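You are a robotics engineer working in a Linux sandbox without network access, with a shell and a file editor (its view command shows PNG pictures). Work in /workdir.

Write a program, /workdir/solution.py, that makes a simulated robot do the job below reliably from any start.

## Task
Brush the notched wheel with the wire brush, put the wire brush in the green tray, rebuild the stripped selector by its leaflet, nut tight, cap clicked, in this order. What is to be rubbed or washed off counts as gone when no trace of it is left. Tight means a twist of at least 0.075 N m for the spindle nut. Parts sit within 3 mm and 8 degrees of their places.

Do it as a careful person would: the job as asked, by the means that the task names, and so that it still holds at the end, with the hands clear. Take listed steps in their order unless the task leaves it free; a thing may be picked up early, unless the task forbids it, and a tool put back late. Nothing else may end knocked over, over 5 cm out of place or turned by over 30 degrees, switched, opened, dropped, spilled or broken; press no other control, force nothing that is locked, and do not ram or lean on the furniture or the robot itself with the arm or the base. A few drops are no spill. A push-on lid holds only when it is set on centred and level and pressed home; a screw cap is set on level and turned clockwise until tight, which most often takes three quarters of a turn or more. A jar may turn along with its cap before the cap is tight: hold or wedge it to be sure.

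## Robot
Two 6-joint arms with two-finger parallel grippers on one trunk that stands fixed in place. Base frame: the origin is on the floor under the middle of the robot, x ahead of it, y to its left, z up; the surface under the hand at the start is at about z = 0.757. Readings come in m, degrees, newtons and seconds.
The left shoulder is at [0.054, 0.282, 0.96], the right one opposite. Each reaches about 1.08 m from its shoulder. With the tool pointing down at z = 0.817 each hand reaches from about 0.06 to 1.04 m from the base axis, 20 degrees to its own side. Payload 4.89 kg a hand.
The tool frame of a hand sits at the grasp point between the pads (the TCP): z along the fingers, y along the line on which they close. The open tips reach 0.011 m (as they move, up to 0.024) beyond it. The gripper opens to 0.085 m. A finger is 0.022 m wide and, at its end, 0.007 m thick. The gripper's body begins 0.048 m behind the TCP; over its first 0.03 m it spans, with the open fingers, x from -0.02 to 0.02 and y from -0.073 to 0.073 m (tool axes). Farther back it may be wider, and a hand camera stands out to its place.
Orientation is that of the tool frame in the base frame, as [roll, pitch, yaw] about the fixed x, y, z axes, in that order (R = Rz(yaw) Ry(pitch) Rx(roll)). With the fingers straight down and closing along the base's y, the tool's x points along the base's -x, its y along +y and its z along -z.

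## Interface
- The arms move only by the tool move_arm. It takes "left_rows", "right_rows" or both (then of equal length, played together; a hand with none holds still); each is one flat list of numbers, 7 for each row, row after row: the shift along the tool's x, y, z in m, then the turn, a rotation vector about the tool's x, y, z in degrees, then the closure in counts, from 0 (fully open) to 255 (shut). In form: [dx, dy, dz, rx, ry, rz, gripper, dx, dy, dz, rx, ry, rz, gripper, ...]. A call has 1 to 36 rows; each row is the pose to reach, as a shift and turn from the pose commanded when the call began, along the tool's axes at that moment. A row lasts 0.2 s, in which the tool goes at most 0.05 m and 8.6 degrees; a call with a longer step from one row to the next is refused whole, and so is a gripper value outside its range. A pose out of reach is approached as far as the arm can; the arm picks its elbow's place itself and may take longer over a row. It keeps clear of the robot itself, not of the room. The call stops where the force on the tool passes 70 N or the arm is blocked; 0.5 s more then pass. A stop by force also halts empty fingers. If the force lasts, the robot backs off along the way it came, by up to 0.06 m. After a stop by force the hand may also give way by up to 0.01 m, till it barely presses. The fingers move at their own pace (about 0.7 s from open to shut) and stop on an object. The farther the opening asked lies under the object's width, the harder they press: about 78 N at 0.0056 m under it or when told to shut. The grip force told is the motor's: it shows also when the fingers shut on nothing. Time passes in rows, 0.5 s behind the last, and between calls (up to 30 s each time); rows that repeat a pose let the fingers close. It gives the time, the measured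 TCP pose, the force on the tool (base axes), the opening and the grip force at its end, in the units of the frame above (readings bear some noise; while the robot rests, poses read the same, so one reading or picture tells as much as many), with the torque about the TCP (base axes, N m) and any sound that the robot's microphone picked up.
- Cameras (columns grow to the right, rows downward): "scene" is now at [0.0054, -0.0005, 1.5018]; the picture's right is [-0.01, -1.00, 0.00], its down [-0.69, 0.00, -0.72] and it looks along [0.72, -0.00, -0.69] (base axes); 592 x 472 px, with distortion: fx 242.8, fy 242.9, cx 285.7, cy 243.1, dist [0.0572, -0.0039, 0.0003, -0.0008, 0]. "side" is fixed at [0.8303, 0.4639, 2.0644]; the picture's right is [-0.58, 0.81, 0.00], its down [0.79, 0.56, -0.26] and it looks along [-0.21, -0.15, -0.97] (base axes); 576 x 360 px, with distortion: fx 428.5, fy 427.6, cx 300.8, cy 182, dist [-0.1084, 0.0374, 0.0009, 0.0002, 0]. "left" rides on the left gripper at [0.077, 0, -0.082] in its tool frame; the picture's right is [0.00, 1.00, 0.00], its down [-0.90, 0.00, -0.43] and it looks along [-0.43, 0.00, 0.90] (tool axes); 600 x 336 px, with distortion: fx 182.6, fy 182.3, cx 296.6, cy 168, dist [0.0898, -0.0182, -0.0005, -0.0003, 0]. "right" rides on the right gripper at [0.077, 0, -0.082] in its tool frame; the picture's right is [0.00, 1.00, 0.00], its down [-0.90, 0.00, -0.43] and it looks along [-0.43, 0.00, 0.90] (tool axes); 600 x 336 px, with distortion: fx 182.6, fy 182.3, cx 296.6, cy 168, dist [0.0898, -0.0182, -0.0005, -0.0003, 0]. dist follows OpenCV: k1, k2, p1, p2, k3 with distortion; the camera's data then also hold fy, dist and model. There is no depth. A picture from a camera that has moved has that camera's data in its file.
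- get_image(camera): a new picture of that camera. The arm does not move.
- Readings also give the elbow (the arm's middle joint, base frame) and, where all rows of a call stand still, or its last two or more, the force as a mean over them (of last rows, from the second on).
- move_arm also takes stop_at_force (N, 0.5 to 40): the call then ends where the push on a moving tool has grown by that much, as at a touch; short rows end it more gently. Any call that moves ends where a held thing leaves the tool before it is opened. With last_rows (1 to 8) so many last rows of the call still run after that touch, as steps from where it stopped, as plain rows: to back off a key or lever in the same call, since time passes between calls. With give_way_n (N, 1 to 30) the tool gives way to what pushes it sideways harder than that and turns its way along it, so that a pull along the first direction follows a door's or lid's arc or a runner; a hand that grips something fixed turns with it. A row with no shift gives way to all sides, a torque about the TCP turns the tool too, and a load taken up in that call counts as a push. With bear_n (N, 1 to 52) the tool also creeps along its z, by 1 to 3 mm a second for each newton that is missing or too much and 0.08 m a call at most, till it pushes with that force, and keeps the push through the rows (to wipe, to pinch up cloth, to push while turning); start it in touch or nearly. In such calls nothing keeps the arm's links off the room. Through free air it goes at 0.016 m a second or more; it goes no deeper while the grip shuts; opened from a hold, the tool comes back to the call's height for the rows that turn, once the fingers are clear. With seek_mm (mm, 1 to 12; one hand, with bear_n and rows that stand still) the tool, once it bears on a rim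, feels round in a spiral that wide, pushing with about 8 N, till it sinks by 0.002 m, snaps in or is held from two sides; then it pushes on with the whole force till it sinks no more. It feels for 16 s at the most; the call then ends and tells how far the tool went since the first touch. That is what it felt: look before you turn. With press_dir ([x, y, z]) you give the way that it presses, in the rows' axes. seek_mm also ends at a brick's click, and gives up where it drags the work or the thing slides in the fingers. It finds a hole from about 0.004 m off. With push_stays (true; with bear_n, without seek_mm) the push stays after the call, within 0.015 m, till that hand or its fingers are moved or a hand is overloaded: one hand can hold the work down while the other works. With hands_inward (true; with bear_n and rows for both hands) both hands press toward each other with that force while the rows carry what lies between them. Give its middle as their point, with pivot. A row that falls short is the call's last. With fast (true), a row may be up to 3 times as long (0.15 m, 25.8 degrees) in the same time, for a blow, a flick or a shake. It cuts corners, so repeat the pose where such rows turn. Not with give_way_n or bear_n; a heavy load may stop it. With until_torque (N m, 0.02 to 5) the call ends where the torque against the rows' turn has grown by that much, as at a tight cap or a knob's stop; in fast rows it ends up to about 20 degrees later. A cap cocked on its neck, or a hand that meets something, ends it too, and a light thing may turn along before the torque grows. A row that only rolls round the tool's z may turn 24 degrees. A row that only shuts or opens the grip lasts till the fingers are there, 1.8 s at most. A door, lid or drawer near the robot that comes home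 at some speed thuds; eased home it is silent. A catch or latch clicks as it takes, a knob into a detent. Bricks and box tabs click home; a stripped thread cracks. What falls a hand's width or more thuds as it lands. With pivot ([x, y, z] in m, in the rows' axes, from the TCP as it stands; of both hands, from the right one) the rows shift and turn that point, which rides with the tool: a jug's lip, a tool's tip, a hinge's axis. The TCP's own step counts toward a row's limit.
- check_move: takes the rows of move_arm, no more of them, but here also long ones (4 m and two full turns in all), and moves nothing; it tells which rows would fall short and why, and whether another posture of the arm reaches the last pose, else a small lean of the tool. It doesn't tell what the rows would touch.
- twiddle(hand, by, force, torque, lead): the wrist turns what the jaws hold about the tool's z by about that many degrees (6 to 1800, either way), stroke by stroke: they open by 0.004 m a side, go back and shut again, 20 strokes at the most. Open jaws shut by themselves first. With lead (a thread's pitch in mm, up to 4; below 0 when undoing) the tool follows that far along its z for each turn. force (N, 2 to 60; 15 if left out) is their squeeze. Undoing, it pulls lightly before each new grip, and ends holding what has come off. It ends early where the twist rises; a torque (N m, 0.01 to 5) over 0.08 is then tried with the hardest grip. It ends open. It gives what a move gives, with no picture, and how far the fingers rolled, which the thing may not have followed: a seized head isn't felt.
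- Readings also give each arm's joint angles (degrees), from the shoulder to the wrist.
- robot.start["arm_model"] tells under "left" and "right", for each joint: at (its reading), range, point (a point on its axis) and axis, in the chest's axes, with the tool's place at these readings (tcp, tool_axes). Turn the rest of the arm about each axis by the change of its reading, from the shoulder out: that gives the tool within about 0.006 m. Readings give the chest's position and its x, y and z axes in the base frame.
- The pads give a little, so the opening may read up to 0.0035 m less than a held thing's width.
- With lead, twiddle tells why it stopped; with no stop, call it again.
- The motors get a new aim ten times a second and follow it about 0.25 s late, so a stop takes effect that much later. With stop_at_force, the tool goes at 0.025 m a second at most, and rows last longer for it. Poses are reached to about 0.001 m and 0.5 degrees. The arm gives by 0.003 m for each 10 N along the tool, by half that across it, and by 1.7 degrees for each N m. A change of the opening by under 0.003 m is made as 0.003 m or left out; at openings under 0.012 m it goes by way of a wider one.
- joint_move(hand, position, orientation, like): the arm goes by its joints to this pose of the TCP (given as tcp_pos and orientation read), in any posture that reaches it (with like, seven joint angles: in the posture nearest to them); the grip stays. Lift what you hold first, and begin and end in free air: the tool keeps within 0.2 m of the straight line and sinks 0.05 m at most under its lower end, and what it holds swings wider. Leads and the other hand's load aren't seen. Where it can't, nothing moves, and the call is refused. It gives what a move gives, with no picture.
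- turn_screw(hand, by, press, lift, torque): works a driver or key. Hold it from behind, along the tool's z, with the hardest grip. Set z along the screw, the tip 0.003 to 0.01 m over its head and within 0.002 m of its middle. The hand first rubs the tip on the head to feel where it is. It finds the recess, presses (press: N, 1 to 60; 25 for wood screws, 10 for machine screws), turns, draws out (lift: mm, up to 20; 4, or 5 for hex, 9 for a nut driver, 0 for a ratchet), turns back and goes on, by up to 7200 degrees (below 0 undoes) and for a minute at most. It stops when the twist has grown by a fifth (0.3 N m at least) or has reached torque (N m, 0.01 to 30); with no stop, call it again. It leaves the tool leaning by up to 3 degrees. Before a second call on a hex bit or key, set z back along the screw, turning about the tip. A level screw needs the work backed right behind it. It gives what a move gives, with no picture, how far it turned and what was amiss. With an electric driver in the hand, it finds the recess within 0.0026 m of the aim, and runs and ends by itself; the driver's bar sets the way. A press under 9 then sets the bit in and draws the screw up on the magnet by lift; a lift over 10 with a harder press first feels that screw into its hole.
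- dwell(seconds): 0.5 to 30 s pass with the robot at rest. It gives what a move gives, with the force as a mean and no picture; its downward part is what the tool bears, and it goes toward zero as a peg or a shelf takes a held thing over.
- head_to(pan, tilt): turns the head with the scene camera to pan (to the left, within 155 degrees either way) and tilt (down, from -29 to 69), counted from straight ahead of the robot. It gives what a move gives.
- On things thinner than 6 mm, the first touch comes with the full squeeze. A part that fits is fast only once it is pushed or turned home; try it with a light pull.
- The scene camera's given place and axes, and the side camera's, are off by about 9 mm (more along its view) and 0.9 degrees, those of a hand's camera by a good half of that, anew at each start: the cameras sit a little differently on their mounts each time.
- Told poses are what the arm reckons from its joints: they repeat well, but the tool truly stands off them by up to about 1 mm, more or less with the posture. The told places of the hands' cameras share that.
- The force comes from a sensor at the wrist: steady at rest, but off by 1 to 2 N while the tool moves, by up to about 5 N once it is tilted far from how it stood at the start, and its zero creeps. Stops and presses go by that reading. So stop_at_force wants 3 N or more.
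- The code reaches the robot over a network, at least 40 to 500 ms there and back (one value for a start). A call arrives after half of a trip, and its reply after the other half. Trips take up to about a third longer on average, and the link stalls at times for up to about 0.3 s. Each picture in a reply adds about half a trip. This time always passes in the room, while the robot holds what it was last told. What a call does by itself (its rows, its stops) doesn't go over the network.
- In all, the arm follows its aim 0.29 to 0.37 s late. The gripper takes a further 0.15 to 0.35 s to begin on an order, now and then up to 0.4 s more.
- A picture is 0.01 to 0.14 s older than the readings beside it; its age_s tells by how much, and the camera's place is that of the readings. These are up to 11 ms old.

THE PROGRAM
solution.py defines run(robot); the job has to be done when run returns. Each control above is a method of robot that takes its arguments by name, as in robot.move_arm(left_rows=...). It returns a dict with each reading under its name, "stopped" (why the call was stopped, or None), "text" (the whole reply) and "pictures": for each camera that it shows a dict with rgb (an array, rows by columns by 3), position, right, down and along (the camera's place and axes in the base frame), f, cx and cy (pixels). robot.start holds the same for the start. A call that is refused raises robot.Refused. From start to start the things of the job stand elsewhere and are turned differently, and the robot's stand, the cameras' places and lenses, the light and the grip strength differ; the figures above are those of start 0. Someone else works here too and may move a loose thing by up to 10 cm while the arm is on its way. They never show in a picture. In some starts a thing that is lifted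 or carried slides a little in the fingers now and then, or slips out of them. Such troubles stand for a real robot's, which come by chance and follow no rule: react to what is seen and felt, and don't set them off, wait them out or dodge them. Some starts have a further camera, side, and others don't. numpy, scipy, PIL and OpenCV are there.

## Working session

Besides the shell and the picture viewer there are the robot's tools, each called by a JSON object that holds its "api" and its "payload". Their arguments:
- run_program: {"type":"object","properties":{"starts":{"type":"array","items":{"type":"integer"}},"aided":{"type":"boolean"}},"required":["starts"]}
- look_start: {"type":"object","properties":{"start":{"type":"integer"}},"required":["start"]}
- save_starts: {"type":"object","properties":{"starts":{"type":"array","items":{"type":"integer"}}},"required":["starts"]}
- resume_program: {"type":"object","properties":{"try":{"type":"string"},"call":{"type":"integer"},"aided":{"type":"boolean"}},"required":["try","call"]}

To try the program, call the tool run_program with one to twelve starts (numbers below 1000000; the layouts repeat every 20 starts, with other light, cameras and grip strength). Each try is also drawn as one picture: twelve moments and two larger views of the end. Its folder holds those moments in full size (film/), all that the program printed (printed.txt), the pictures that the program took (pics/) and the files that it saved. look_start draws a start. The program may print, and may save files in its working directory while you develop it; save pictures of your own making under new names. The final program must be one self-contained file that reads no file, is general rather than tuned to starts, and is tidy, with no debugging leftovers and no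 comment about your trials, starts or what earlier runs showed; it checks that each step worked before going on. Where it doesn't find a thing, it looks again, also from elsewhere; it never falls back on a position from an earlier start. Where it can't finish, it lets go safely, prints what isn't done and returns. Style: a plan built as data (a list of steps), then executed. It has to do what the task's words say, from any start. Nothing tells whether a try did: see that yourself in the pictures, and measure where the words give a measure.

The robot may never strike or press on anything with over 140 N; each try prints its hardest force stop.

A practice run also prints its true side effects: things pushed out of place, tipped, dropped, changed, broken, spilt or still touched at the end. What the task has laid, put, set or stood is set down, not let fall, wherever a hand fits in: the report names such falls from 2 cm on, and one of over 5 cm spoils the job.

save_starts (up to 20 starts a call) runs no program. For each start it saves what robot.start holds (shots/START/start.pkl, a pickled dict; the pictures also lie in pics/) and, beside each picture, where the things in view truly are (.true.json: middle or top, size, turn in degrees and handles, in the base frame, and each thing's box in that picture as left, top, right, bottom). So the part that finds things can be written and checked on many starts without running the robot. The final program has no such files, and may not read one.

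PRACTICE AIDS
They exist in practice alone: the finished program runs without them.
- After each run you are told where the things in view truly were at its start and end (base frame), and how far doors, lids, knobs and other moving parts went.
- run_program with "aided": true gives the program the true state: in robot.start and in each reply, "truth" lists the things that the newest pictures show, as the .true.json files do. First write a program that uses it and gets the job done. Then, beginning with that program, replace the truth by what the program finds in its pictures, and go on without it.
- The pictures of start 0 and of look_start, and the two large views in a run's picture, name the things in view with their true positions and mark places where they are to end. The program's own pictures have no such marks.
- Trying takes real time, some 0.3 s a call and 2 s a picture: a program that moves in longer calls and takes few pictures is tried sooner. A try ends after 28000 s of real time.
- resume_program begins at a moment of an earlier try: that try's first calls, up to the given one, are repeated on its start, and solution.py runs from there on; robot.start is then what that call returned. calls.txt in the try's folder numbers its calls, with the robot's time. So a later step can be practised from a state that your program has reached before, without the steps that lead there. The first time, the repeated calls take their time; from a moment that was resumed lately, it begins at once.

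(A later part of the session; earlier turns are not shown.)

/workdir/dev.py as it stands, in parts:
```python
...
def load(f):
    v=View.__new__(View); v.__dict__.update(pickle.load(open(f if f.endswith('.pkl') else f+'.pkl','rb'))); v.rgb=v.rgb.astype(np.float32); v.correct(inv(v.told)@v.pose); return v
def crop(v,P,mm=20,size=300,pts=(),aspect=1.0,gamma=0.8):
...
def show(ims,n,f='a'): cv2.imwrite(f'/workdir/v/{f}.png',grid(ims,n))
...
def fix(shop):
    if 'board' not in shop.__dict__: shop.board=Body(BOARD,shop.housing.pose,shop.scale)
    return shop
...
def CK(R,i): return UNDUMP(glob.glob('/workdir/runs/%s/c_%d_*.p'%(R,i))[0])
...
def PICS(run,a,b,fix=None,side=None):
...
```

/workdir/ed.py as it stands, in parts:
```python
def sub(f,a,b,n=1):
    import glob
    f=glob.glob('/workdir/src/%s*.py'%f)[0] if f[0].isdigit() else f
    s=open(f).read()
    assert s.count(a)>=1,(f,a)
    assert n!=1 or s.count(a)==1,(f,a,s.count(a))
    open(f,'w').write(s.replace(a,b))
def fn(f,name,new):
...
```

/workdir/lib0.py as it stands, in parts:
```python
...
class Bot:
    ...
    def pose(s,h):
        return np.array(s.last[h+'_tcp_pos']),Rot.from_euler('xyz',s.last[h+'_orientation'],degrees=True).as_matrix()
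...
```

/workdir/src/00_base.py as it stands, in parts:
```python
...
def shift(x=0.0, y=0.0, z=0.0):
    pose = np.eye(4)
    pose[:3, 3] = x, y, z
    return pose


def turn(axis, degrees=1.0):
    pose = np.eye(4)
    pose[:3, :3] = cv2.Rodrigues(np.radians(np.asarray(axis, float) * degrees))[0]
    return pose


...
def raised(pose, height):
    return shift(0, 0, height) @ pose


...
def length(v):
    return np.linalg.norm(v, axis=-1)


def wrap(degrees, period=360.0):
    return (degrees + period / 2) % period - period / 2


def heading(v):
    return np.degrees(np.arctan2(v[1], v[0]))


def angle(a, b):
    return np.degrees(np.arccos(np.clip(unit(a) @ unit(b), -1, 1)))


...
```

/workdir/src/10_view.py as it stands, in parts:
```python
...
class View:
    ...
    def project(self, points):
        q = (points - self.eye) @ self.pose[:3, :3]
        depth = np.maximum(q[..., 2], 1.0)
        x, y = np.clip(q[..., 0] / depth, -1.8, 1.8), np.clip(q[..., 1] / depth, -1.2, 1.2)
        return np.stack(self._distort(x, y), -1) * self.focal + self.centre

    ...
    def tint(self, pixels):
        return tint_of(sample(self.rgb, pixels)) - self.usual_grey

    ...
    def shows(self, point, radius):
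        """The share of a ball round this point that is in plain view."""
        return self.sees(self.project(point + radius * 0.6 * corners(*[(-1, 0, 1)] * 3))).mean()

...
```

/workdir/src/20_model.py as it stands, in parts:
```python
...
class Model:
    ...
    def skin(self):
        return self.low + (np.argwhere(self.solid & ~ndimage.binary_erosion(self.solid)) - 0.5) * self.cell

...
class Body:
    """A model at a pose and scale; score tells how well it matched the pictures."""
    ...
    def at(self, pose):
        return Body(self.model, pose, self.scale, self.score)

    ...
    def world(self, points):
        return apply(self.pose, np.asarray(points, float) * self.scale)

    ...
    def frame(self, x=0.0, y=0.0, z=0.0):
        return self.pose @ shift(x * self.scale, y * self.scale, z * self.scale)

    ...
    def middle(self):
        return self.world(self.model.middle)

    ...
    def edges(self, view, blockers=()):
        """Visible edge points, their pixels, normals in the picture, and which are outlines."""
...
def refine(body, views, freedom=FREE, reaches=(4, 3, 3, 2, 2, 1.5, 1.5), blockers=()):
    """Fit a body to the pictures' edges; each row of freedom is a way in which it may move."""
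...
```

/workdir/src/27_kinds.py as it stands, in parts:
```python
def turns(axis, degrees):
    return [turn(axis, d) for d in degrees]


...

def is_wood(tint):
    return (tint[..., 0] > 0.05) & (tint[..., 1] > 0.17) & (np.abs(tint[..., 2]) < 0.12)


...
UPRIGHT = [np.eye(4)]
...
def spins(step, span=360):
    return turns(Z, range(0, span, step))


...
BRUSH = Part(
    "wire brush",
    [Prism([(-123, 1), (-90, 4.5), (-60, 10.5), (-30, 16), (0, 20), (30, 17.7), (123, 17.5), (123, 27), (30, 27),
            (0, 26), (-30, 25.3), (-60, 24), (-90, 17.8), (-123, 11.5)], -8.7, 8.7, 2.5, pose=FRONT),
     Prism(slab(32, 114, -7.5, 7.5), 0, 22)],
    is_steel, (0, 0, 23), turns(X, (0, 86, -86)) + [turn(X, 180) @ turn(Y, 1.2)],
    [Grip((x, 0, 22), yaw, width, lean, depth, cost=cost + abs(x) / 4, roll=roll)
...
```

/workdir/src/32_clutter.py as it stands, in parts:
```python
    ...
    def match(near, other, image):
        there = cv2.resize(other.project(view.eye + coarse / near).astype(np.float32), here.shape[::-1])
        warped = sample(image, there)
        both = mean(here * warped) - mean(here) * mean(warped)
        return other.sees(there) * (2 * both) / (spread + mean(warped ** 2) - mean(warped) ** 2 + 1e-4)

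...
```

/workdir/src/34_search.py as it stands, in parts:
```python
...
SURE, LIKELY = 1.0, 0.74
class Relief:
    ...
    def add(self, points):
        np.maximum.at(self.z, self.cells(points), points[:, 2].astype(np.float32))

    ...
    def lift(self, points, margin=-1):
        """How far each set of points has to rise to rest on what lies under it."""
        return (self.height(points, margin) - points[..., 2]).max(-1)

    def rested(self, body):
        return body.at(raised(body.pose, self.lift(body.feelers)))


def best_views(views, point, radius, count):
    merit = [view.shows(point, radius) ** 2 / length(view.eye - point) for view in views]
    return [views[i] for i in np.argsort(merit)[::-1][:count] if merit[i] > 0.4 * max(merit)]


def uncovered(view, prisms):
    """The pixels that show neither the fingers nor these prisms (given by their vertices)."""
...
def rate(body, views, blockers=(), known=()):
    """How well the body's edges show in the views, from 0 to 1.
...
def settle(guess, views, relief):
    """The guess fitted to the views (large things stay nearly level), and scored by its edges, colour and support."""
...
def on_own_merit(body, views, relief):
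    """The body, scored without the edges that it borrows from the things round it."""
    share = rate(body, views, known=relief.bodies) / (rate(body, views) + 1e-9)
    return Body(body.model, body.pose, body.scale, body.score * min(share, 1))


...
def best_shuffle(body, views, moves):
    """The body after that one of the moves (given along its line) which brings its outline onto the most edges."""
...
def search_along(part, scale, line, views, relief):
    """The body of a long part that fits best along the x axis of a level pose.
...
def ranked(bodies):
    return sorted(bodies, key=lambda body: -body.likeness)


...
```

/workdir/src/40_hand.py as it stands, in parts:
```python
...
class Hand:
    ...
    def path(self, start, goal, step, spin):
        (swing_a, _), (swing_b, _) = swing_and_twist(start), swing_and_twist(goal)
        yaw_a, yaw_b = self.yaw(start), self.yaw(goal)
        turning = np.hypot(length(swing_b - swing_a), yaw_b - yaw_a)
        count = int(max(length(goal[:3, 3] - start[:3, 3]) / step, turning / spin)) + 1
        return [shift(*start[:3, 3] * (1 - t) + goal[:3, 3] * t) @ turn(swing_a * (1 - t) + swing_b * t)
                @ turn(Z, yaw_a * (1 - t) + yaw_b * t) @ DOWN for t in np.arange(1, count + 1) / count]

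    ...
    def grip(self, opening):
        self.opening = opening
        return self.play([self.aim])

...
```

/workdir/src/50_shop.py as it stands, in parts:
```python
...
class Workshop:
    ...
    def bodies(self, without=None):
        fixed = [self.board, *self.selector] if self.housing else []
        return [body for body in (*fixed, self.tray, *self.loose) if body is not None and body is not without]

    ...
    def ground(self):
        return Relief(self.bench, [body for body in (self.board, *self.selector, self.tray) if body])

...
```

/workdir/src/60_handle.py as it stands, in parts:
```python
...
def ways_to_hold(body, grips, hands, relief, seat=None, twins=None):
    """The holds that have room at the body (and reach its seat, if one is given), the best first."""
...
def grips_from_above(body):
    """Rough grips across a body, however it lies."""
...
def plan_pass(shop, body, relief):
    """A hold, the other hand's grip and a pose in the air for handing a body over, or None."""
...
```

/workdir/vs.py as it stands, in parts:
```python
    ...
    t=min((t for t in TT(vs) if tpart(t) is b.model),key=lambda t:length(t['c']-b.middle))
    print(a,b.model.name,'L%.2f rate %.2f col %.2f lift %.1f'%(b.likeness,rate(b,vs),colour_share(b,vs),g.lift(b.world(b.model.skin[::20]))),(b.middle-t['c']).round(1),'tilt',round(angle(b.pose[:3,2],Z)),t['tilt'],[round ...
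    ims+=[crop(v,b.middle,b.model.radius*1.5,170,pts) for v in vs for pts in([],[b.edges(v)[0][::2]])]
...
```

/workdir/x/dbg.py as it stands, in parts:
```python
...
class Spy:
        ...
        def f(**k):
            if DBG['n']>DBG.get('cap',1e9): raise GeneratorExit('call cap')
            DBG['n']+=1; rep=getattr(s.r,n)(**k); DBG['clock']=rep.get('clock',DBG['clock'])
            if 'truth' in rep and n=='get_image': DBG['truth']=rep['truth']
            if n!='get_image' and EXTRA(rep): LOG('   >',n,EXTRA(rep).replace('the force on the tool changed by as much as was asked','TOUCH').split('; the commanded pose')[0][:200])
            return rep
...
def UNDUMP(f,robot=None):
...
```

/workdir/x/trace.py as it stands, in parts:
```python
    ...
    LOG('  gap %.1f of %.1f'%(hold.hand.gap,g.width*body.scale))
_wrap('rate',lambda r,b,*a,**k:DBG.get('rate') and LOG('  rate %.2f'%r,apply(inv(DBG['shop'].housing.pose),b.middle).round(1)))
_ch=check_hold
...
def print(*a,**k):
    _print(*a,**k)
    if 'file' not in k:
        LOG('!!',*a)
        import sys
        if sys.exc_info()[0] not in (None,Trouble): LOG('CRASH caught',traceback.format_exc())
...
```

```bash
cd /workdir && cat > bset.py <<'E'
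from dev import *
sets=[]
for d in sorted(glob.glob('runs/02[5-9]*')+glob.glob('runs/03*')):
    if not os.path.exists(d+'/log.txt'): continue
    cks=sorted(glob.glob(d+'/c_*.p'),key=lambda f:int(os.path.basename(f).split('_')[1]))
    cks=[c for c in cks if int(os.path.basename(c).split('_')[1])>=2] or cks
    if not cks: continue
    ids=sorted(int(f[-8:-4]) for f in glob.glob(d+'/p*.pkl'))
    seen=set()
    for l in open(d+'/log.txt'):
        m=re.match(r'\[(\d+)\|.*?\]\s+(along|confirm) (?:None was )?brush L(\S+) \[(.*?)\] y(\S+) t(\d+)',l)
        if not m: continue
        n=int(m[1])
        if n in seen or n not in ids: continue
        seen.add(n)
        use=[i for i in ids if i<=n][-4:]
        vs=[load(d+'/p%04d'%i) for i in use]
        shop=fix(UNDUMP(cks[0]))
        line=shop.housing.pose@shift(*map(float,m[4].split()))@turn(Z,float(m[5]))
        if len(vs)<4 or max(length(v.eye-line[:3,3]) for v in vs)>420 or min(v.shows(line[:3,3],60) for v in vs)<0.7: continue
        t=[t for v in vs for t in v.truth or [] if t['name']=='wire brush' and 'centre' in t]
        t=t[-1] if t else None
        real=t is not None and length(np.array(t['centre'])*1000-line[:3,3])<100
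        sets.append(dict(run=d,ids=use,ck=cks[0],line=line,truth=t if real else None,L=float(m[3]),tilt=int(m[6])))
pickle.dump(sets,open('bset.p','wb'))
print(len(sets),sum(s['truth'] is not None for s in sets))
print([s['truth'] for s in sets if s['truth']][0])
for s in sets:
    if not s['truth'] or s['tilt']>10: print(s['run'],s['ids'][-1],s['L'],s['tilt'],s['truth'] and {k:v for k,v in s['truth'].items() if k in('centre','yaw','tilt','foot_top_z')})
E
python3 bset.py
```

```text
279 266
{'name': 'wire brush', 'centre': [0.991, -0.273, 0.782], 'size': [0.24, 0.019, 0.029], 'yaw': 165.0, 'tilt': 0, 'foot_top_z': [0.767, 0.797]}
runs/025_start8 103 1.22 11 {'centre': [0.792, 0.027, 0.781], 'yaw': 78.0, 'tilt': 0, 'foot_top_z': [0.766, 0.796]}
runs/026_start1 352 1.05 27 {'centre': [0.542, -0.239, 0.775], 'yaw': -19.0, 'tilt': 90, 'foot_top_z': [0.764, 0.785]}
runs/026_start16 297 0.49 90 {'centre': [0.763, -0.254, 0.777], 'yaw': 37.0, 'tilt': 0, 'foot_top_z': [0.762, 0.792]}
runs/026_start19 244 0.48 90 {'centre': [0.888, 0.082, 0.765], 'yaw': 90.0, 'tilt': 0, 'foot_top_z': [0.75, 0.779]}
runs/030_start6 227 0.4 90 {'centre': [0.809, -0.116, 0.775], 'yaw': 92.0, 'tilt': 0, 'foot_top_z': [0.76, 0.79]}
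runs/032_start34 323 0.29 90 {'centre': [0.455, -0.126, 0.768], 'yaw': -19.0, 'tilt': 176, 'foot_top_z': [0.745, 0.792]}
runs/032_start39 269 0.25 90 None
runs/033_start34 332 0.26 90 {'centre': [0.455, -0.126, 0.768], 'yaw': -19.0, 'tilt': 176, 'foot_top_z': [0.745, 0.792]}
runs/033_start34 344 0.81 179 {'centre': [0.455, -0.126, 0.768], 'yaw': -19.0, 'tilt': 176, 'foot_top_z': [0.745, 0.792]}
runs/033_start34 352 0.54 179 {'centre': [0.455, -0.126, 0.768], 'yaw': -19.0, 'tilt': 176, 'foot_top_z': [0.745, 0.792]}
runs/033_start34 360 0.8 179 {'centre': [0.455, -0.126, 0.768], 'yaw': -19.0, 'tilt': 176, 'foot_top_z': [0.745, 0.792]}
runs/033_start34 368 1.22 180 {'centre': [0.455, -0.126, 0.768], 'yaw': -19.0, 'tilt': 176, 'foot_top_z': [0.745, 0.792]}
runs/033_start34 414 0.52 90 None
runs/033_start34 423 0.42 179 None
runs/033_start34 472 0.65 0 None
runs/033_start34 480 0.4 179 None
runs/033_start34 529 0.67 179 None
runs/033_start34 567 0.51 90 None
runs/033_start34 576 0.32 179 None
runs/033_start34 625 0.45 90 None
runs/033_start34 633 0.36 90 None
runs/033_start34 682 0.61 0 None
runs/033_start34 691 0.83 179 {'centre': [0.507, -0.191, 0.764], 'yaw': -65.0, 'tilt': 90, 'foot_top_z': [0.753, 0.774]}
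runs/033_start34 699 0.73 179 {'centre': [0.507, -0.191, 0.764], 'yaw': -65.0, 'tilt': 90, 'foot_top_z': [0.753, 0.774]}
runs/033_start34 725 0.92 90 {'centre': [0.508, -0.191, 0.764], 'yaw': -71.0, 'tilt': 90, 'foot_top_z': [0.753, 0.774]}
runs/033_start34 749 0.72 90 {'centre': [0.508, -0.191, 0.764], 'yaw': -71.0, 'tilt': 90, 'foot_top_z': [0.753, 0.774]}
runs/033_start34 773 0.65 90 {'centre': [0.508, -0.191, 0.764], 'yaw': -71.0, 'tilt': 90, 'foot_top_z': [0.753, 0.774]}
runs/033_start34 795 0.67 179 {'centre': [0.508, -0.191, 0.764], 'yaw': -71.0, 'tilt': 90, 'foot_top_z': [0.753, 0.774]}
runs/034_start34 332 0.61 2 None
runs/034_start34 344 1.14 177 {'centre': [0.455, -0.126, 0.768], 'yaw': -19.0, 'tilt': 176, 'foot_top_z': [0.745, 0.792]}
runs/034_start34 352 1.56 176 {'centre': [0.455, -0.126, 0.768], 'yaw': -19.0, 'tilt': 176, 'foot_top_z': [0.745, 0.792]}
runs/034_start34 360 1.55 176 {'centre': [0.455, -0.126, 0.768], 'yaw': -19.0, 'tilt': 176, 'foot_top_z': [0.745, 0.792]}
runs/034_start34 380 1.49 89 {'centre': [0.493, 0.214, 0.764], 'yaw': -95.0, 'tilt': 90, 'foot_top_z': [0.753, 0.774]}
runs/034_start34 409 0.47 86 None
runs/034_start34 421 0.94 86 {'centre': [0.571, 0.171, 0.769], 'yaw': 92.0, 'tilt': 90, 'foot_top_z': [0.753, 0.784]}
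runs/034_start34 429 1.27 86 {'centre': [0.571, 0.171, 0.769], 'yaw': 92.0, 'tilt': 90, 'foot_top_z': [0.753, 0.784]}
runs/034_start34 437 1.31 85 {'centre': [0.571, 0.171, 0.769], 'yaw': 92.0, 'tilt': 90, 'foot_top_z': [0.753, 0.784]}
runs/034_start34 468 1.54 85 {'centre': [0.508, 0.213, 0.764], 'yaw': 80.0, 'tilt': 90, 'foot_top_z': [0.753, 0.774]}
runs/038_start83 416 0.47 86 {'centre': [0.473, -0.171, 0.767], 'yaw': -4.0, 'tilt': 90, 'foot_top_z': [0.756, 0.777]}
runs/038_start83 428 1.23 87 {'centre': [0.473, -0.171, 0.767], 'yaw': -4.0, 'tilt': 90, 'foot_top_z': [0.756, 0.777]}
runs/038_start83 436 1.15 86 {'centre': [0.473, -0.171, 0.767], 'yaw': -4.0, 'tilt': 90, 'foot_top_z': [0.756, 0.777]}
runs/038_start83 444 1.22 90 {'centre': [0.473, -0.171, 0.767], 'yaw': -4.0, 'tilt': 90, 'foot_top_z': [0.756, 0.777]}
```

```bash
cd /workdir && cat > bev.py <<'E'
from dev import *
SETS=pickle.load(open('bset.p','rb'))
def shop302(true_tray=True):
    shop=fix(CK('030_start2',5)); f=pickle.load(open('fix302.p','rb')); dz=f[1]-shop.bench
    shop.bench+=dz
    for b in shop.bodies(): b.pose=raised(b.pose,dz)
    shop.clutter=shop.clutter+dz*Z
    old=[b for b in shop.loose if b.model is BRUSH][0]; shop.loose.remove(old)
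    for h in shop.hands: h.balks=[]
    if true_tray: shop.tray=shop.tray.at(shift(574,-345,shop.bench)@turn(Z,-90))
    return shop,f[0],old
def cases(every=1):
    shop,fx,old=shop302()
    T=dict(centre=[.604,-.348,.777],yaw=116,tilt=100)
    yield '302 old line',shop,PICS('046_start302',357,364,fx),old.line,T
    yield '302 true line',shop,PICS('046_start302',357,364,fx),shift(604,-348,777)@turn(Z,116),T
    yield '302 stale tray',shop302(False)[0],PICS('046_start302',357,364,fx),shift(604,-348,777)@turn(Z,116),T
    yield '302 tank',shop,PICS('046_start302',759,765,fx),shift(1105,-270,777)@turn(Z,85),None
    for i,s in enumerate(SETS):
        if s['truth'] and s['truth']['tilt']<10 and i%every: continue
        shop=fix(UNDUMP(s['ck']))
        yield '%s %d'%(s['run'][5:],s['ids'][-1]),shop,[load(s['run']+'/p%04d'%i) for i in s['ids']],s['line'],s['truth']
def err(b,t):
    if not t: return 'PHANTOM'
    return 'err %4.1f yaw %3.0f tilt %3.0f/%d'%(length(b.middle-np.array(t['centre'])*1000),wrap(heading(b.pose[:3,0])-t['yaw'],360),angle(b.pose[:3,2],Z),t['tilt'])
if __name__=='__main__':
    for name,shop,vs,line,t in cases(int(sys.argv[1])):
        t0=time.time();b=search_along(BRUSH,shop.scale,line,vs,shop.ground())
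        ins=b.world(b.model.skin[::len(b.model.skin)//150])
        L=np.concatenate([v.tint(v.project(ins))[:,0] for v in vs])
        print('%-18s L%.2f'%(name,b.likeness),err(b,t),np.percentile(L,(25,50,60,75)),'%.1fs'%(time.time()-t0),b.middle.round() if not t else '',flush=True)
E
python3 bev.py 12 2>&1 | tee bev_old.txt
```

```text
302 old line       L0.33 err 67.1 yaw  -5 tilt  86/100 [-0.64 -0.44 -0.31 -0.11] 5.7s 
302 true line      L0.87 err  8.2 yaw   5 tilt 178/100 [-0.68 -0.49 -0.44 -0.3 ] 4.9s 
302 stale tray     L0.58 err 52.5 yaw  -1 tilt   1/100 [-0.53 -0.29 -0.22 -0.1 ] 5.0s 
302 tank           L0.52 PHANTOM [-0.72 -0.52 -0.43  0.08] 5.7s [1102. -281.  770.]
025_start10 104    L1.24 err  1.4 yaw  -0 tilt   1/0 [-0.84 -0.5  -0.44 -0.35] 5.3s 
026_start1 328     L0.41 err 23.5 yaw -12 tilt  86/90 [-0.57 -0.26 -0.19 -0.05] 5.1s 
026_start1 352     L0.52 err 26.5 yaw -11 tilt   0/90 [-0.5  -0.24 -0.18 -0.06] 4.8s 
026_start1 376     L0.34 err 24.4 yaw -12 tilt  86/90 [-0.55 -0.25 -0.15 -0.04] 4.9s 
026_start19 267    L1.03 err  2.1 yaw   0 tilt   1/0 [-0.53 -0.37 -0.32 -0.25] 5.0s 
026_start3 223     L1.59 err  1.3 yaw   0 tilt   1/0 [-0.56 -0.41 -0.37 -0.28] 4.6s 
027_start16 205    L1.46 err  1.4 yaw  -1 tilt   1/0 [-1.17 -0.74 -0.67 -0.49] 4.8s 
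030_start2 295     L1.43 err  0.7 yaw  -0 tilt   1/0 [-0.94 -0.54 -0.46 -0.32] 4.8s 
030_start6 95      L1.28 err  2.9 yaw  -1 tilt   2/0 [-0.58 -0.43 -0.39 -0.29] 4.5s 
030_start9 104     L1.61 err  0.7 yaw   0 tilt   1/0 [-0.82 -0.66 -0.58 -0.41] 4.6s 
031_start11 887    L1.54 err  2.1 yaw   0 tilt   1/0 [-0.77 -0.51 -0.45 -0.29] 4.5s 
031_start14 284    L1.33 err  0.9 yaw   0 tilt   1/0 [-0.99 -0.56 -0.43 -0.3 ] 4.4s 
032_start34 323    L0.42 err 119.1 yaw  15 tilt   2/176 [-0.14 -0.03  0.02  0.1 ] 4.3s 
032_start34 335    L1.46 err  0.9 yaw   1 tilt 176/176 [-1.3  -0.84 -0.63 -0.42] 4.1s 
032_start34 343    L1.53 err  1.2 yaw   1 tilt 176/176 [-1.26 -0.83 -0.62 -0.46] 4.5s 
032_start34 351    L1.49 err  0.5 yaw   1 tilt 176/176 [-1.23 -0.82 -0.63 -0.45] 4.7s 
032_start34 427    L1.53 err  1.3 yaw   0 tilt 178/178 [-1.25 -0.8  -0.73 -0.61] 4.4s 
032_start37 218    L1.55 err  1.6 yaw  -0 tilt   1/0 [-1.15 -0.7  -0.61 -0.5 ] 4.6s 
032_start39 269    L0.13 PHANTOM [-0.28 -0.07 -0.04  0.02] 4.6s [897.  -8. 759.]
032_start39 299    L0.79 err  3.3 yaw  -1 tilt   2/0 [-0.48 -0.31 -0.26 -0.18] 4.5s 
033_start34 332    L0.46 err 120.1 yaw  15 tilt   1/176 [-0.13 -0.02  0.03  0.1 ] 4.4s 
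033_start34 344    L1.50 err  0.8 yaw   1 tilt 176/176 [-1.33 -0.85 -0.65 -0.42] 4.1s 
033_start34 352    L1.40 err  1.0 yaw   1 tilt 176/176 [-1.22 -0.8  -0.61 -0.46] 4.9s 
033_start34 360    L1.56 err  0.7 yaw   1 tilt 176/176 [-1.23 -0.82 -0.63 -0.47] 5.1s 
033_start34 368    L1.57 err  0.7 yaw   1 tilt 176/176 [-1.23 -0.82 -0.61 -0.47] 5.0s 
033_start34 414    L0.38 PHANTOM [-0.21 -0.05  0.02  0.11] 4.9s [ 615. -238.  769.]
033_start34 423    L0.25 PHANTOM [-0.07  0.15  0.2   0.27] 4.7s [ 544. -226.  770.]
033_start34 472    L0.58 PHANTOM [0.43 0.68 0.8  0.87] 5.1s [1165. -197.  764.]
033_start34 480    L0.37 PHANTOM [-0.24 -0.12 -0.08  0.  ] 4.8s [ 875. -504.  764.]
033_start34 529    L0.57 PHANTOM [-0.06  0.29  0.41  0.54] 4.8s [658. 572. 765.]
033_start34 567    L0.46 PHANTOM [-0.2  -0.04  0.02  0.09] 4.6s [ 641. -234.  771.]
033_start34 576    L0.07 PHANTOM [-0.05  0.22  0.26  0.33] 4.8s [ 710. -223.  773.]
033_start34 625    L0.29 PHANTOM [-0.04  0.02  0.05  0.09] 5.2s [ 654. -419.  774.]
033_start34 633    L0.31 PHANTOM [-0.22 -0.11 -0.07  0.01] 5.2s [ 879. -490.  764.]
033_start34 682    L0.50 PHANTOM [0.11 0.31 0.41 0.57] 5.0s [649. 648. 769.]
033_start34 691    L1.45 err  0.6 yaw  -0 tilt  86/90 [-0.77 -0.63 -0.57 -0.44] 5.2s 
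033_start34 699    L1.53 err  1.0 yaw   0 tilt  86/90 [-0.78 -0.64 -0.58 -0.46] 5.1s 
033_start34 725    L1.48 err  1.3 yaw  -1 tilt  85/90 [-0.78 -0.63 -0.58 -0.47] 5.3s 
033_start34 749    L1.47 err  1.0 yaw  -1 tilt  85/90 [-0.77 -0.62 -0.56 -0.43] 5.0s 
033_start34 773    L1.50 err  0.8 yaw  -1 tilt  85/90 [-0.79 -0.63 -0.56 -0.43] 5.0s 
033_start34 795    L1.48 err  1.1 yaw  -1 tilt  85/90 [-0.78 -0.62 -0.56 -0.44] 5.0s 
034_start34 332    L0.48 PHANTOM [-0.14 -0.02  0.04  0.1 ] 4.7s [ 407. -236.  765.]
034_start34 344    L1.47 err  1.1 yaw   1 tilt 176/176 [-1.33 -0.82 -0.64 -0.44] 4.6s 
034_start34 352    L1.55 err  0.6 yaw   1 tilt 176/176 [-1.27 -0.83 -0.65 -0.47] 5.1s 
034_start34 360    L1.52 err  0.9 yaw   1 tilt 176/176 [-1.23 -0.82 -0.61 -0.45] 5.2s 
034_start34 380    L1.48 err  0.8 yaw   1 tilt  90/90 [-1.01 -0.77 -0.71 -0.59] 5.1s 
034_start34 409    L0.62 PHANTOM [-0.81 -0.6  -0.47 -0.14] 5.6s [569. 227. 764.]
034_start34 421    L0.44 err  8.5 yaw  -6 tilt  87/90 [-0.85 -0.69 -0.63 -0.47] 5.0s 
034_start34 429    L1.27 err  1.1 yaw   0 tilt  86/90 [-0.81 -0.66 -0.6  -0.5 ] 4.9s 
034_start34 437    L1.27 err  0.9 yaw   0 tilt  86/90 [-0.82 -0.67 -0.6  -0.5 ] 5.0s 
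034_start34 468    L1.53 err  0.8 yaw   1 tilt  85/90 [-0.84 -0.69 -0.65 -0.56] 5.1s 
035_start41 219    L1.27 err  1.9 yaw  -0 tilt   0/0 [-0.73 -0.59 -0.55 -0.48] 4.9s 
035_start48 916    L1.66 err  0.6 yaw  -0 tilt   1/0 [-0.59 -0.41 -0.37 -0.25] 5.0s 
036_start40 254    L1.61 err  1.0 yaw  -0 tilt   1/0 [-0.8  -0.62 -0.56 -0.45] 4.9s 
037_start63 105    L1.62 err  0.8 yaw   0 tilt   1/0 [-0.65 -0.52 -0.46 -0.37] 4.8s 
037_start66 848    L1.71 err  0.7 yaw   0 tilt   1/0 [-0.83 -0.64 -0.61 -0.5 ] 5.1s 
038_start70 1022   L1.61 err  1.3 yaw  -0 tilt   1/0 [-0.73 -0.56 -0.51 -0.41] 5.0s 
038_start73 220    L1.15 err  0.5 yaw   0 tilt   2/0 [-0.95 -0.56 -0.47 -0.32] 5.0s 
038_start83 416    L0.62 err  5.6 yaw   4 tilt  86/90 [-1.04 -0.72 -0.63 -0.44] 5.4s 
038_start83 428    L1.24 err  1.0 yaw   1 tilt  88/90 [-1.   -0.67 -0.54 -0.33] 4.3s 
038_start83 436    L1.14 err  0.4 yaw   1 tilt  86/90 [-0.96 -0.68 -0.57 -0.39] 4.9s 
038_start83 444    L1.20 err  0.6 yaw   1 tilt  86/90 [-0.97 -0.7  -0.59 -0.41] 4.9s 
038_start83 568    L1.57 err  0.4 yaw  -1 tilt   1/0 [-0.74 -0.59 -0.53 -0.41] 5.1s 
```

```bash
cd /workdir && cat > t2.py <<'E'
from bev import *
shop,fx,old=shop302(); vs=PICS('046_start302',357,364,fx); g=shop.ground()
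res=[]
for roll in range(-150,151,15):
  for pitch in (-6,0,6):
    b=Body(BRUSH,shift(604,-348,777)@turn(Z,116)@turn(Y,pitch)@turn(X,roll)@shift(*-BRUSH.middle*shop.scale),shop.scale)
    b=refine(b,vs,np.diag([5,5,5,5,5,5,0]),(6,5,4,3,2,2,1.5))
    res.append((rate(b,vs),roll,pitch,b))
res.sort(key=lambda r:-r[0])
for r in res[:5]:
    b=r[3]; s=settle(b,vs,g)
    print(r[:3],b.middle,Rotation.from_matrix(b.pose[:3,:3]).as_euler('xyz',degrees=True),s.likeness,on_own_merit(s,vs,g).likeness,g.lift(b.world(b.model.skin[::20])),settle(b,vs,shop302(False)[0].ground()).likeness)
b=res[0][3]; pickle.dump(b.pose,open('b302.p','wb'))
print(len(BRUSH.feelers),len(BRUSH.skin),BRUSH.mass_centre)
relief=shop.relief()
print(' carries',len(ways_to_hold(b,BRUSH.carries,shop.hands,relief)),'pass',plan_pass(shop,b,relief) is not None)
gs=list(grips_from_above(b)); holds=ways_to_hold(b,gs,shop.hands,relief,twins=UPRIGHT); print(len(holds),holds[0].grip.point,holds[0].grip.width)
show([crop(v,b.middle,150,900,[b.edges(v)[0]],0.5) for v in vs],2)
E
python3 t2.py
```

```text
(np.float64(0.45447213158165534), -75, 0) [ 603.96 -347.77  776.37] [-83.54   4.74 116.06] 1.4491754636630458 1.4491754604793596 1.4211419132459469 0.2937925345254016
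(np.float64(0.4442647289340444), -75, 6) [ 603.93 -347.79  776.33] [-82.93   4.8  116.09] 1.4459140572300577 1.4459140540494466 1.6898976026966466 0.29572331923739054
(np.float64(0.444247772800661), -90, 6) [ 604.3  -347.71  776.22] [-87.23   4.6  116.07] 1.432823873885063 1.432823873885063 1.0966567059432464 0.3084895525748895
(np.float64(0.44418897578937927), -105, 6) [ 604.33 -347.75  776.23] [-87.23   4.59 116.07] 1.4318848254010408 1.4318848254010408 1.075579663135386 0.310118203371581
(np.float64(0.44022471113729233), -90, 0) [ 604.36 -347.8   776.27] [-87.39   4.54 116.08] 1.4306426547849864 1.4306426547849864 0.9653091834039742 0.3094590631664444
48 42733 [18.97  0.   15.1 ]
 carries 0 pass True
114 [ 0.19  2.27 22.73] 8.278877185829415
```

```bash
cd /workdir && cat ed.py && cat > e1.py <<'E'
from ed import *
sub('34_search','''        return body.at(raised(body.pose, self.lift(body.feelers)))
''','''        return body.at(raised(body.pose, self.lift(body.feelers)))

    def tipped(self, body):
        """A long body as it comes to rest here, with one end lower if it lies over an edge."""
        line, skin = body.line, body.model.skin[::20]
        rests = [body.at(line @ pitch @ inv(line) @ body.pose) for pitch in turns(Y, range(-8, 9))]
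        rests = [rest.at(raised(rest.pose, self.lift(rest.world(skin)))) for rest in rests]
        return min(rests, key=lambda rest: rest.world(rest.model.mass_centre)[2])
''')
fn('34_search','search_along','''def search_along(part, scale, line, views, relief, rounds=3):
    """The body of a long part that fits best along the x axis of a level pose, or along a doubtful fit near it.

    It loses score if it fits nearly as well the other way round, as on any long thing.
    """
    bodies = []
    shuffles = np.array([shift(0, aside) @ turn(Z, yaw) for aside in range(-30, 31, 2) for yaw in range(-9, 10)])
    for way, lie in itertools.product(spins(180), part.lies):
        guesses = [Body(part, line @ way @ shift(offset) @ lie @ shift(*-part.middle * scale), scale)
                   for offset in range(-90, 91, 30)]
        for _ in range(2):
            guesses = [best_shuffle(relief.tipped(guess), views, shuffles) for guess in guesses]
        guesses = [refine(guess, views, np.diag([5, 5, 0.5, 0.7, 0.7, 3, 0]), (4, 3, 2)) for guess in guesses]
        for guess in sorted(guesses, key=lambda guess: -rate(guess, views))[:2]:
            slides = (guess.at(guess.frame(slide)) for slide in range(-18, 19, 3))
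            bodies.append(settle(max(slides, key=lambda body: rate(body, views)), views, relief))
    best = ranked(bodies)[0]
    rival = max(body.score for body in bodies if body.pose[:3, 0] @ best.pose[:3, 0] < 0)
    best = on_own_merit(Body(part, best.pose, scale, min(best.score, 3 * best.score - 2.5 * rival)), views, relief)
    if rounds == 1 or best.likeness > SURE:
        return best
    return ranked([best, search_along(part, scale, best.line, views, relief, rounds - 1)])[0]
''')
sub('27_kinds','''def is_wood(''','''def is_dark(tint):
    return (tint[..., 1] < 0.22) & (tint[..., 0] < -0.15)


def is_wood(''')
sub('27_kinds','is_steel, (0, 0, 23)','is_dark, (0, 0, 23)')
E
PYTHONPATH=. python3 e1.py && (timeout 570 python3 bev.py 24 2>&1 | cut -c1-62,88- | tee bev_new.txt)
```

```text
def sub(f,a,b,n=1):
    import glob
    f=glob.glob('/workdir/src/%s*.py'%f)[0] if f[0].isdigit() else f
    s=open(f).read()
    assert s.count(a)>=1,(f,a)
    assert n!=1 or s.count(a)==1,(f,a,s.count(a))
    open(f,'w').write(s.replace(a,b))
def fn(f,name,new):
    "replace a def (any indent) by new text"
    import glob,re
    f=glob.glob('/workdir/src/%s*.py'%f)[0] if f[0].isdigit() else f
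    L=open(f).read().split('\n')
    i=[k for k,l in enumerate(L) if re.match(r'\s*(def|class) %s\b'%name,l)];assert len(i)==1,(name,i);i=i[0]
    ind=len(L[i])-len(L[i].lstrip());j=i+1
    while j<len(L) and (not L[j].strip() or len(L[j])-len(L[j].lstrip())>ind): j+=1
    if new.strip():
        while not L[j-1].strip(): j-=1
    L[i:j]=new.strip('\n').split('\n') if new.strip() else []
    open(f,'w').write('\n'.join(L))
302 old line       L1.11 err  8.9 yaw   1 tilt  87/100 [-0.68 
302 true line      L1.44 err  0.8 yaw   0 tilt  86/100 [-0.68 
302 stale tray     L1.04 err  2.5 yaw   2 tilt  87/100 [-0.68 
302 tank           L0.52 PHANTOM [-0.71 -0.49 -0.37  0.03] 19.
025_start10 104    L1.24 err  1.4 yaw  -0 tilt   1/0 [-0.84 -0
026_start1 328     L1.20 err  0.8 yaw   0 tilt  86/90 [-1.02 -
026_start1 352     L1.17 err  1.5 yaw  -0 tilt  87/90 [-1.02 -
026_start1 376     L1.24 err  0.9 yaw   0 tilt  87/90 [-1.07 -
026_start19 267    L1.02 err  2.0 yaw  -0 tilt   1/0 [-0.52 -0
027_start16 205    L1.46 err  1.4 yaw  -1 tilt   1/0 [-1.17 -0
030_start6 95      L1.29 err  1.9 yaw  -0 tilt   1/0 [-0.6  -0
031_start11 887    L1.53 err  2.1 yaw   0 tilt   1/0 [-0.77 -0
032_start34 323    L0.56 err 149.3 yaw  14 tilt 179/176 [-0.24 
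032_start34 335    L0.53 err 23.2 yaw   1 tilt 174/176 [-1.22 
032_start34 343    L1.55 err  0.6 yaw   1 tilt 176/176 [-1.25 
032_start34 351    L1.51 err  0.2 yaw   0 tilt 176/176 [-1.23 
032_start34 427    L1.53 err  1.3 yaw   0 tilt 178/178 [-1.25 
032_start39 269    L0.49 PHANTOM [-0.52 -0.34 -0.27 -0.16] 15.
032_start39 299    L0.79 err  3.4 yaw  -1 tilt   2/0 [-0.48 -0
033_start34 332    L0.45 err 171.7 yaw  15 tilt   1/176 [-0.27 
033_start34 344    L1.50 err  0.8 yaw   1 tilt 176/176 [-1.34 
033_start34 352    L1.40 err  1.2 yaw   0 tilt 176/176 [-1.22 
033_start34 360    L1.57 err  0.7 yaw   1 tilt 176/176 [-1.24 
033_start34 368    L1.57 err  0.8 yaw   1 tilt 176/176 [-1.23 
033_start34 414    L0.33 PHANTOM [-0.45 -0.03  0.07  0.17] 18.
033_start34 423    L0.42 PHANTOM [-0.36 -0.1   0.03  0.14] 17.
033_start34 472    L0.67 PHANTOM [-0.68 -0.46 -0.38 -0.07] 19.
033_start34 480    L0.38 PHANTOM [-0.29 -0.18 -0.14 -0.08] 18.
033_start34 529    L0.61 PHANTOM [-0.3  -0.06  0.13  0.4 ] 17.
033_start34 567    L0.30 PHANTOM [-0.15  0.03  0.08  0.13] 20.
033_start34 576    L0.50 PHANTOM [-0.26 -0.09 -0.01  0.09] 16.
033_start34 625    L0.10 PHANTOM [-0.08 -0.01  0.02  0.06] 17.
033_start34 633    L0.29 PHANTOM [-0.28 -0.17 -0.13 -0.07] 19.
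033_start34 682    L0.62 PHANTOM [-0.35 -0.1   0.08  0.37] 20.
033_start34 691    L1.45 err  0.6 yaw  -0 tilt  86/90 [-0.77 -
033_start34 699    L1.53 err  1.0 yaw   0 tilt  85/90 [-0.78 -
033_start34 725    L1.48 err  1.3 yaw  -1 tilt  85/90 [-0.78 -
033_start34 749    L1.47 err  1.0 yaw  -1 tilt  85/90 [-0.77 -
033_start34 773    L1.50 err  0.9 yaw  -1 tilt  85/90 [-0.8  -
033_start34 795    L1.49 err  1.1 yaw  -1 tilt  85/90 [-0.78 -
034_start34 332    L0.35 PHANTOM [-0.24 -0.12 -0.08 -0.01] 18.
034_start34 344    L1.48 err  0.6 yaw   1 tilt 176/176 [-1.33 
034_start34 352    L1.57 err  0.5 yaw   0 tilt 176/176 [-1.27 
034_start34 360    L1.52 err  0.4 yaw   0 tilt 176/176 [-1.21 
034_start34 380    L1.49 err  0.8 yaw   1 tilt  90/90 [-1.01 -
034_start34 409    L1.42 PHANTOM [-0.91 -0.77 -0.72 -0.63] 12.
034_start34 421    L0.27 err 70.5 yaw 173 tilt   1/90 [-0.83 -
034_start34 429    L1.34 err  0.6 yaw  -0 tilt  87/90 [-0.83 -
034_start34 437    L1.25 err  0.4 yaw  -0 tilt  86/90 [-0.83 -
034_start34 468    L1.53 err  0.8 yaw   1 tilt  85/90 [-0.84 -
035_start41 219    L1.27 err  1.9 yaw  -0 tilt   0/0 [-0.73 -0
036_start40 254    L1.61 err  1.0 yaw  -0 tilt   1/0 [-0.8  -0
037_start66 848    L1.71 err  0.7 yaw   0 tilt   1/0 [-0.83 -0
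038_start73 220    L1.16 err  0.6 yaw   0 tilt   2/0 [-0.95 -0
```

```bash
cd /workdir && cat > t2.py <<'E'
from bev import *
import dev
ims=[]
for name,shop,vs,line,t in cases(999):
    if name not in('032_start34 335','034_start34 421'): continue
    g=shop.ground(); print(name,(inv(line)@np.r_[np.array(t['centre'])*1000,1]).round(),wrap(heading(line[:3,0])-t['yaw'],180))
    st=dev.settle
    def s2(*a):
        b=st(*a); print('   L%.2f'%b.likeness,err(b,t),'lift %.1f'%g.lift(b.world(b.model.skin[::20])),'rate %.2f'%rate(b,vs)); return b
    dev.settle=s2
    b=search_along(BRUSH,shop.scale,line,vs,g,2); dev.settle=st
    ims+=[crop(v,np.array(t['centre'])*1000,150,900,[b.edges(v)[0]],0.5) for v in vs[::3]]
show(ims,2)
E
python3 t2.py
```

```text
032_start34 335 [6. 1. 0. 1.] 0.5385047633461113
   L0.58 err  6.1 yaw   3 tilt   2/176 lift 2.9 rate 0.21
   L0.60 err 67.1 yaw   4 tilt   1/176 lift 1.2 rate 0.20
   L0.28 err  9.6 yaw   4 tilt  86/176 lift 7.8 rate 0.31
   L0.76 err 69.9 yaw   3 tilt  87/176 lift 0.3 rate 0.27
   L0.50 err 23.7 yaw   0 tilt  87/176 lift 3.7 rate 0.20
   L0.34 err 44.0 yaw   0 tilt  85/176 lift 4.6 rate 0.18
   L0.36 err  2.5 yaw   4 tilt 180/176 lift 7.4 rate 0.36
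   L0.97 err 23.2 yaw   1 tilt 174/176 lift 0.7 rate 0.30
   L0.35 err 86.9 yaw -173 tilt   2/176 lift 3.7 rate 0.22
   L0.65 err 31.6 yaw -180 tilt   2/176 lift 0.4 rate 0.21
   L0.49 err 93.5 yaw -168 tilt  85/176 lift 2.4 rate 0.21
   L0.60 err 15.6 yaw 172 tilt  87/176 lift 2.5 rate 0.20
   L0.53 err 100.1 yaw 173 tilt  86/176 lift 0.1 rate 0.28
   L0.59 err 67.2 yaw 174 tilt  85/176 lift 1.8 rate 0.22
   L0.93 err  2.0 yaw -180 tilt 180/176 lift -1.4 rate 0.30
   L0.91 err 14.4 yaw -180 tilt 178/176 lift 0.9 rate 0.29
   L0.57 err  6.2 yaw   3 tilt   2/176 lift 3.1 rate 0.21
   L0.46 err 16.4 yaw   1 tilt   4/176 lift 3.9 rate 0.19
   L0.32 err  9.7 yaw   4 tilt  86/176 lift 7.2 rate 0.31
   L0.75 err 70.0 yaw   3 tilt  87/176 lift 0.3 rate 0.26
   L0.56 err 43.8 yaw  -1 tilt  87/176 lift 2.7 rate 0.20
   L0.51 err 23.8 yaw   0 tilt  87/176 lift 3.6 rate 0.20
   L0.36 err  2.7 yaw   4 tilt 179/176 lift 7.4 rate 0.36
   L0.97 err 23.1 yaw   1 tilt 174/176 lift 0.7 rate 0.30
   L0.65 err  2.9 yaw -180 tilt   2/176 lift 1.5 rate 0.21
   L0.52 err 41.2 yaw 178 tilt   1/176 lift -0.8 rate 0.18
   L0.49 err 72.8 yaw 177 tilt  86/176 lift 3.4 rate 0.22
   L0.60 err 15.6 yaw 172 tilt  87/176 lift 2.5 rate 0.20
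   L0.59 err 67.3 yaw 174 tilt  85/176 lift 1.9 rate 0.22
   L0.70 err 83.8 yaw 179 tilt  87/176 lift 0.6 rate 0.22
   L0.95 err  2.6 yaw -180 tilt 180/176 lift -1.3 rate 0.30
   L0.93 err  8.1 yaw -180 tilt 178/176 lift 0.9 rate 0.30
034_start34 421 [-4. -1. -2.  1.] 0.5385047633460118
   L0.86 err 25.7 yaw  -5 tilt   1/90 lift 0.6 rate 0.27
   L0.89 err 18.8 yaw  -6 tilt   1/90 lift 0.6 rate 0.28
   L0.87 err  8.6 yaw  -6 tilt  87/90 lift 1.7 rate 0.28
   L0.59 err 37.8 yaw  -4 tilt  87/90 lift 4.1 rate 0.27
   L0.90 err  4.3 yaw  -3 tilt  88/90 lift 3.2 rate 0.34
   L0.75 err 55.2 yaw   1 tilt  87/90 lift -0.8 rate 0.24
   L0.76 err  4.0 yaw  -3 tilt 180/90 lift -1.3 rate 0.24
   L0.73 err 17.7 yaw  -5 tilt 180/90 lift -0.1 rate 0.23
   L0.98 err 69.6 yaw 173 tilt   1/90 lift 1.8 rate 0.31
   L0.92 err 94.3 yaw 174 tilt   1/90 lift 1.5 rate 0.29
   L0.63 err 71.5 yaw -179 tilt  87/90 lift 2.9 rate 0.22
   L0.18 err 33.0 yaw -176 tilt  86/90 lift 8.0 rate 0.21
   L0.92 err 62.8 yaw 173 tilt  88/90 lift 1.7 rate 0.29
   L0.85 err 88.7 yaw 173 tilt  86/90 lift 1.7 rate 0.27
   L0.60 err 27.2 yaw 176 tilt 175/90 lift -3.5 rate 0.24
   L0.66 err 88.1 yaw 177 tilt 172/90 lift 3.0 rate 0.23
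   L0.97 err 70.1 yaw 173 tilt   1/90 lift 1.2 rate 0.31
   L0.95 err 49.8 yaw 173 tilt   2/90 lift 0.8 rate 0.30
   L0.71 err 74.9 yaw -179 tilt  87/90 lift 2.2 rate 0.23
   L0.20 err 52.1 yaw -177 tilt  86/90 lift 7.9 rate 0.22
   L0.83 err 89.0 yaw 173 tilt  86/90 lift 0.9 rate 0.26
   L0.80 err 140.3 yaw 174 tilt  86/90 lift 1.0 rate 0.25
   L0.69 err 23.4 yaw 177 tilt 178/90 lift -2.7 rate 0.24
   L0.70 err 11.4 yaw 178 tilt 179/90 lift 0.8 rate 0.22
   L0.89 err 18.3 yaw  -6 tilt   1/90 lift -0.2 rate 0.28
   L0.88 err 23.7 yaw  -6 tilt   0/90 lift 0.7 rate 0.28
   L0.81 err 39.8 yaw  -5 tilt  86/90 lift 2.5 rate 0.27
   L0.86 err  7.8 yaw  -5 tilt  87/90 lift 0.5 rate 0.27
   L0.90 err  5.9 yaw  -3 tilt  89/90 lift 3.1 rate 0.33
   L0.85 err 20.7 yaw  -1 tilt  86/90 lift 1.1 rate 0.27
   L0.66 err 25.3 yaw  -0 tilt 177/90 lift -1.5 rate 0.21
   L0.72 err  6.7 yaw  -4 tilt 179/90 lift 0.0 rate 0.23
```

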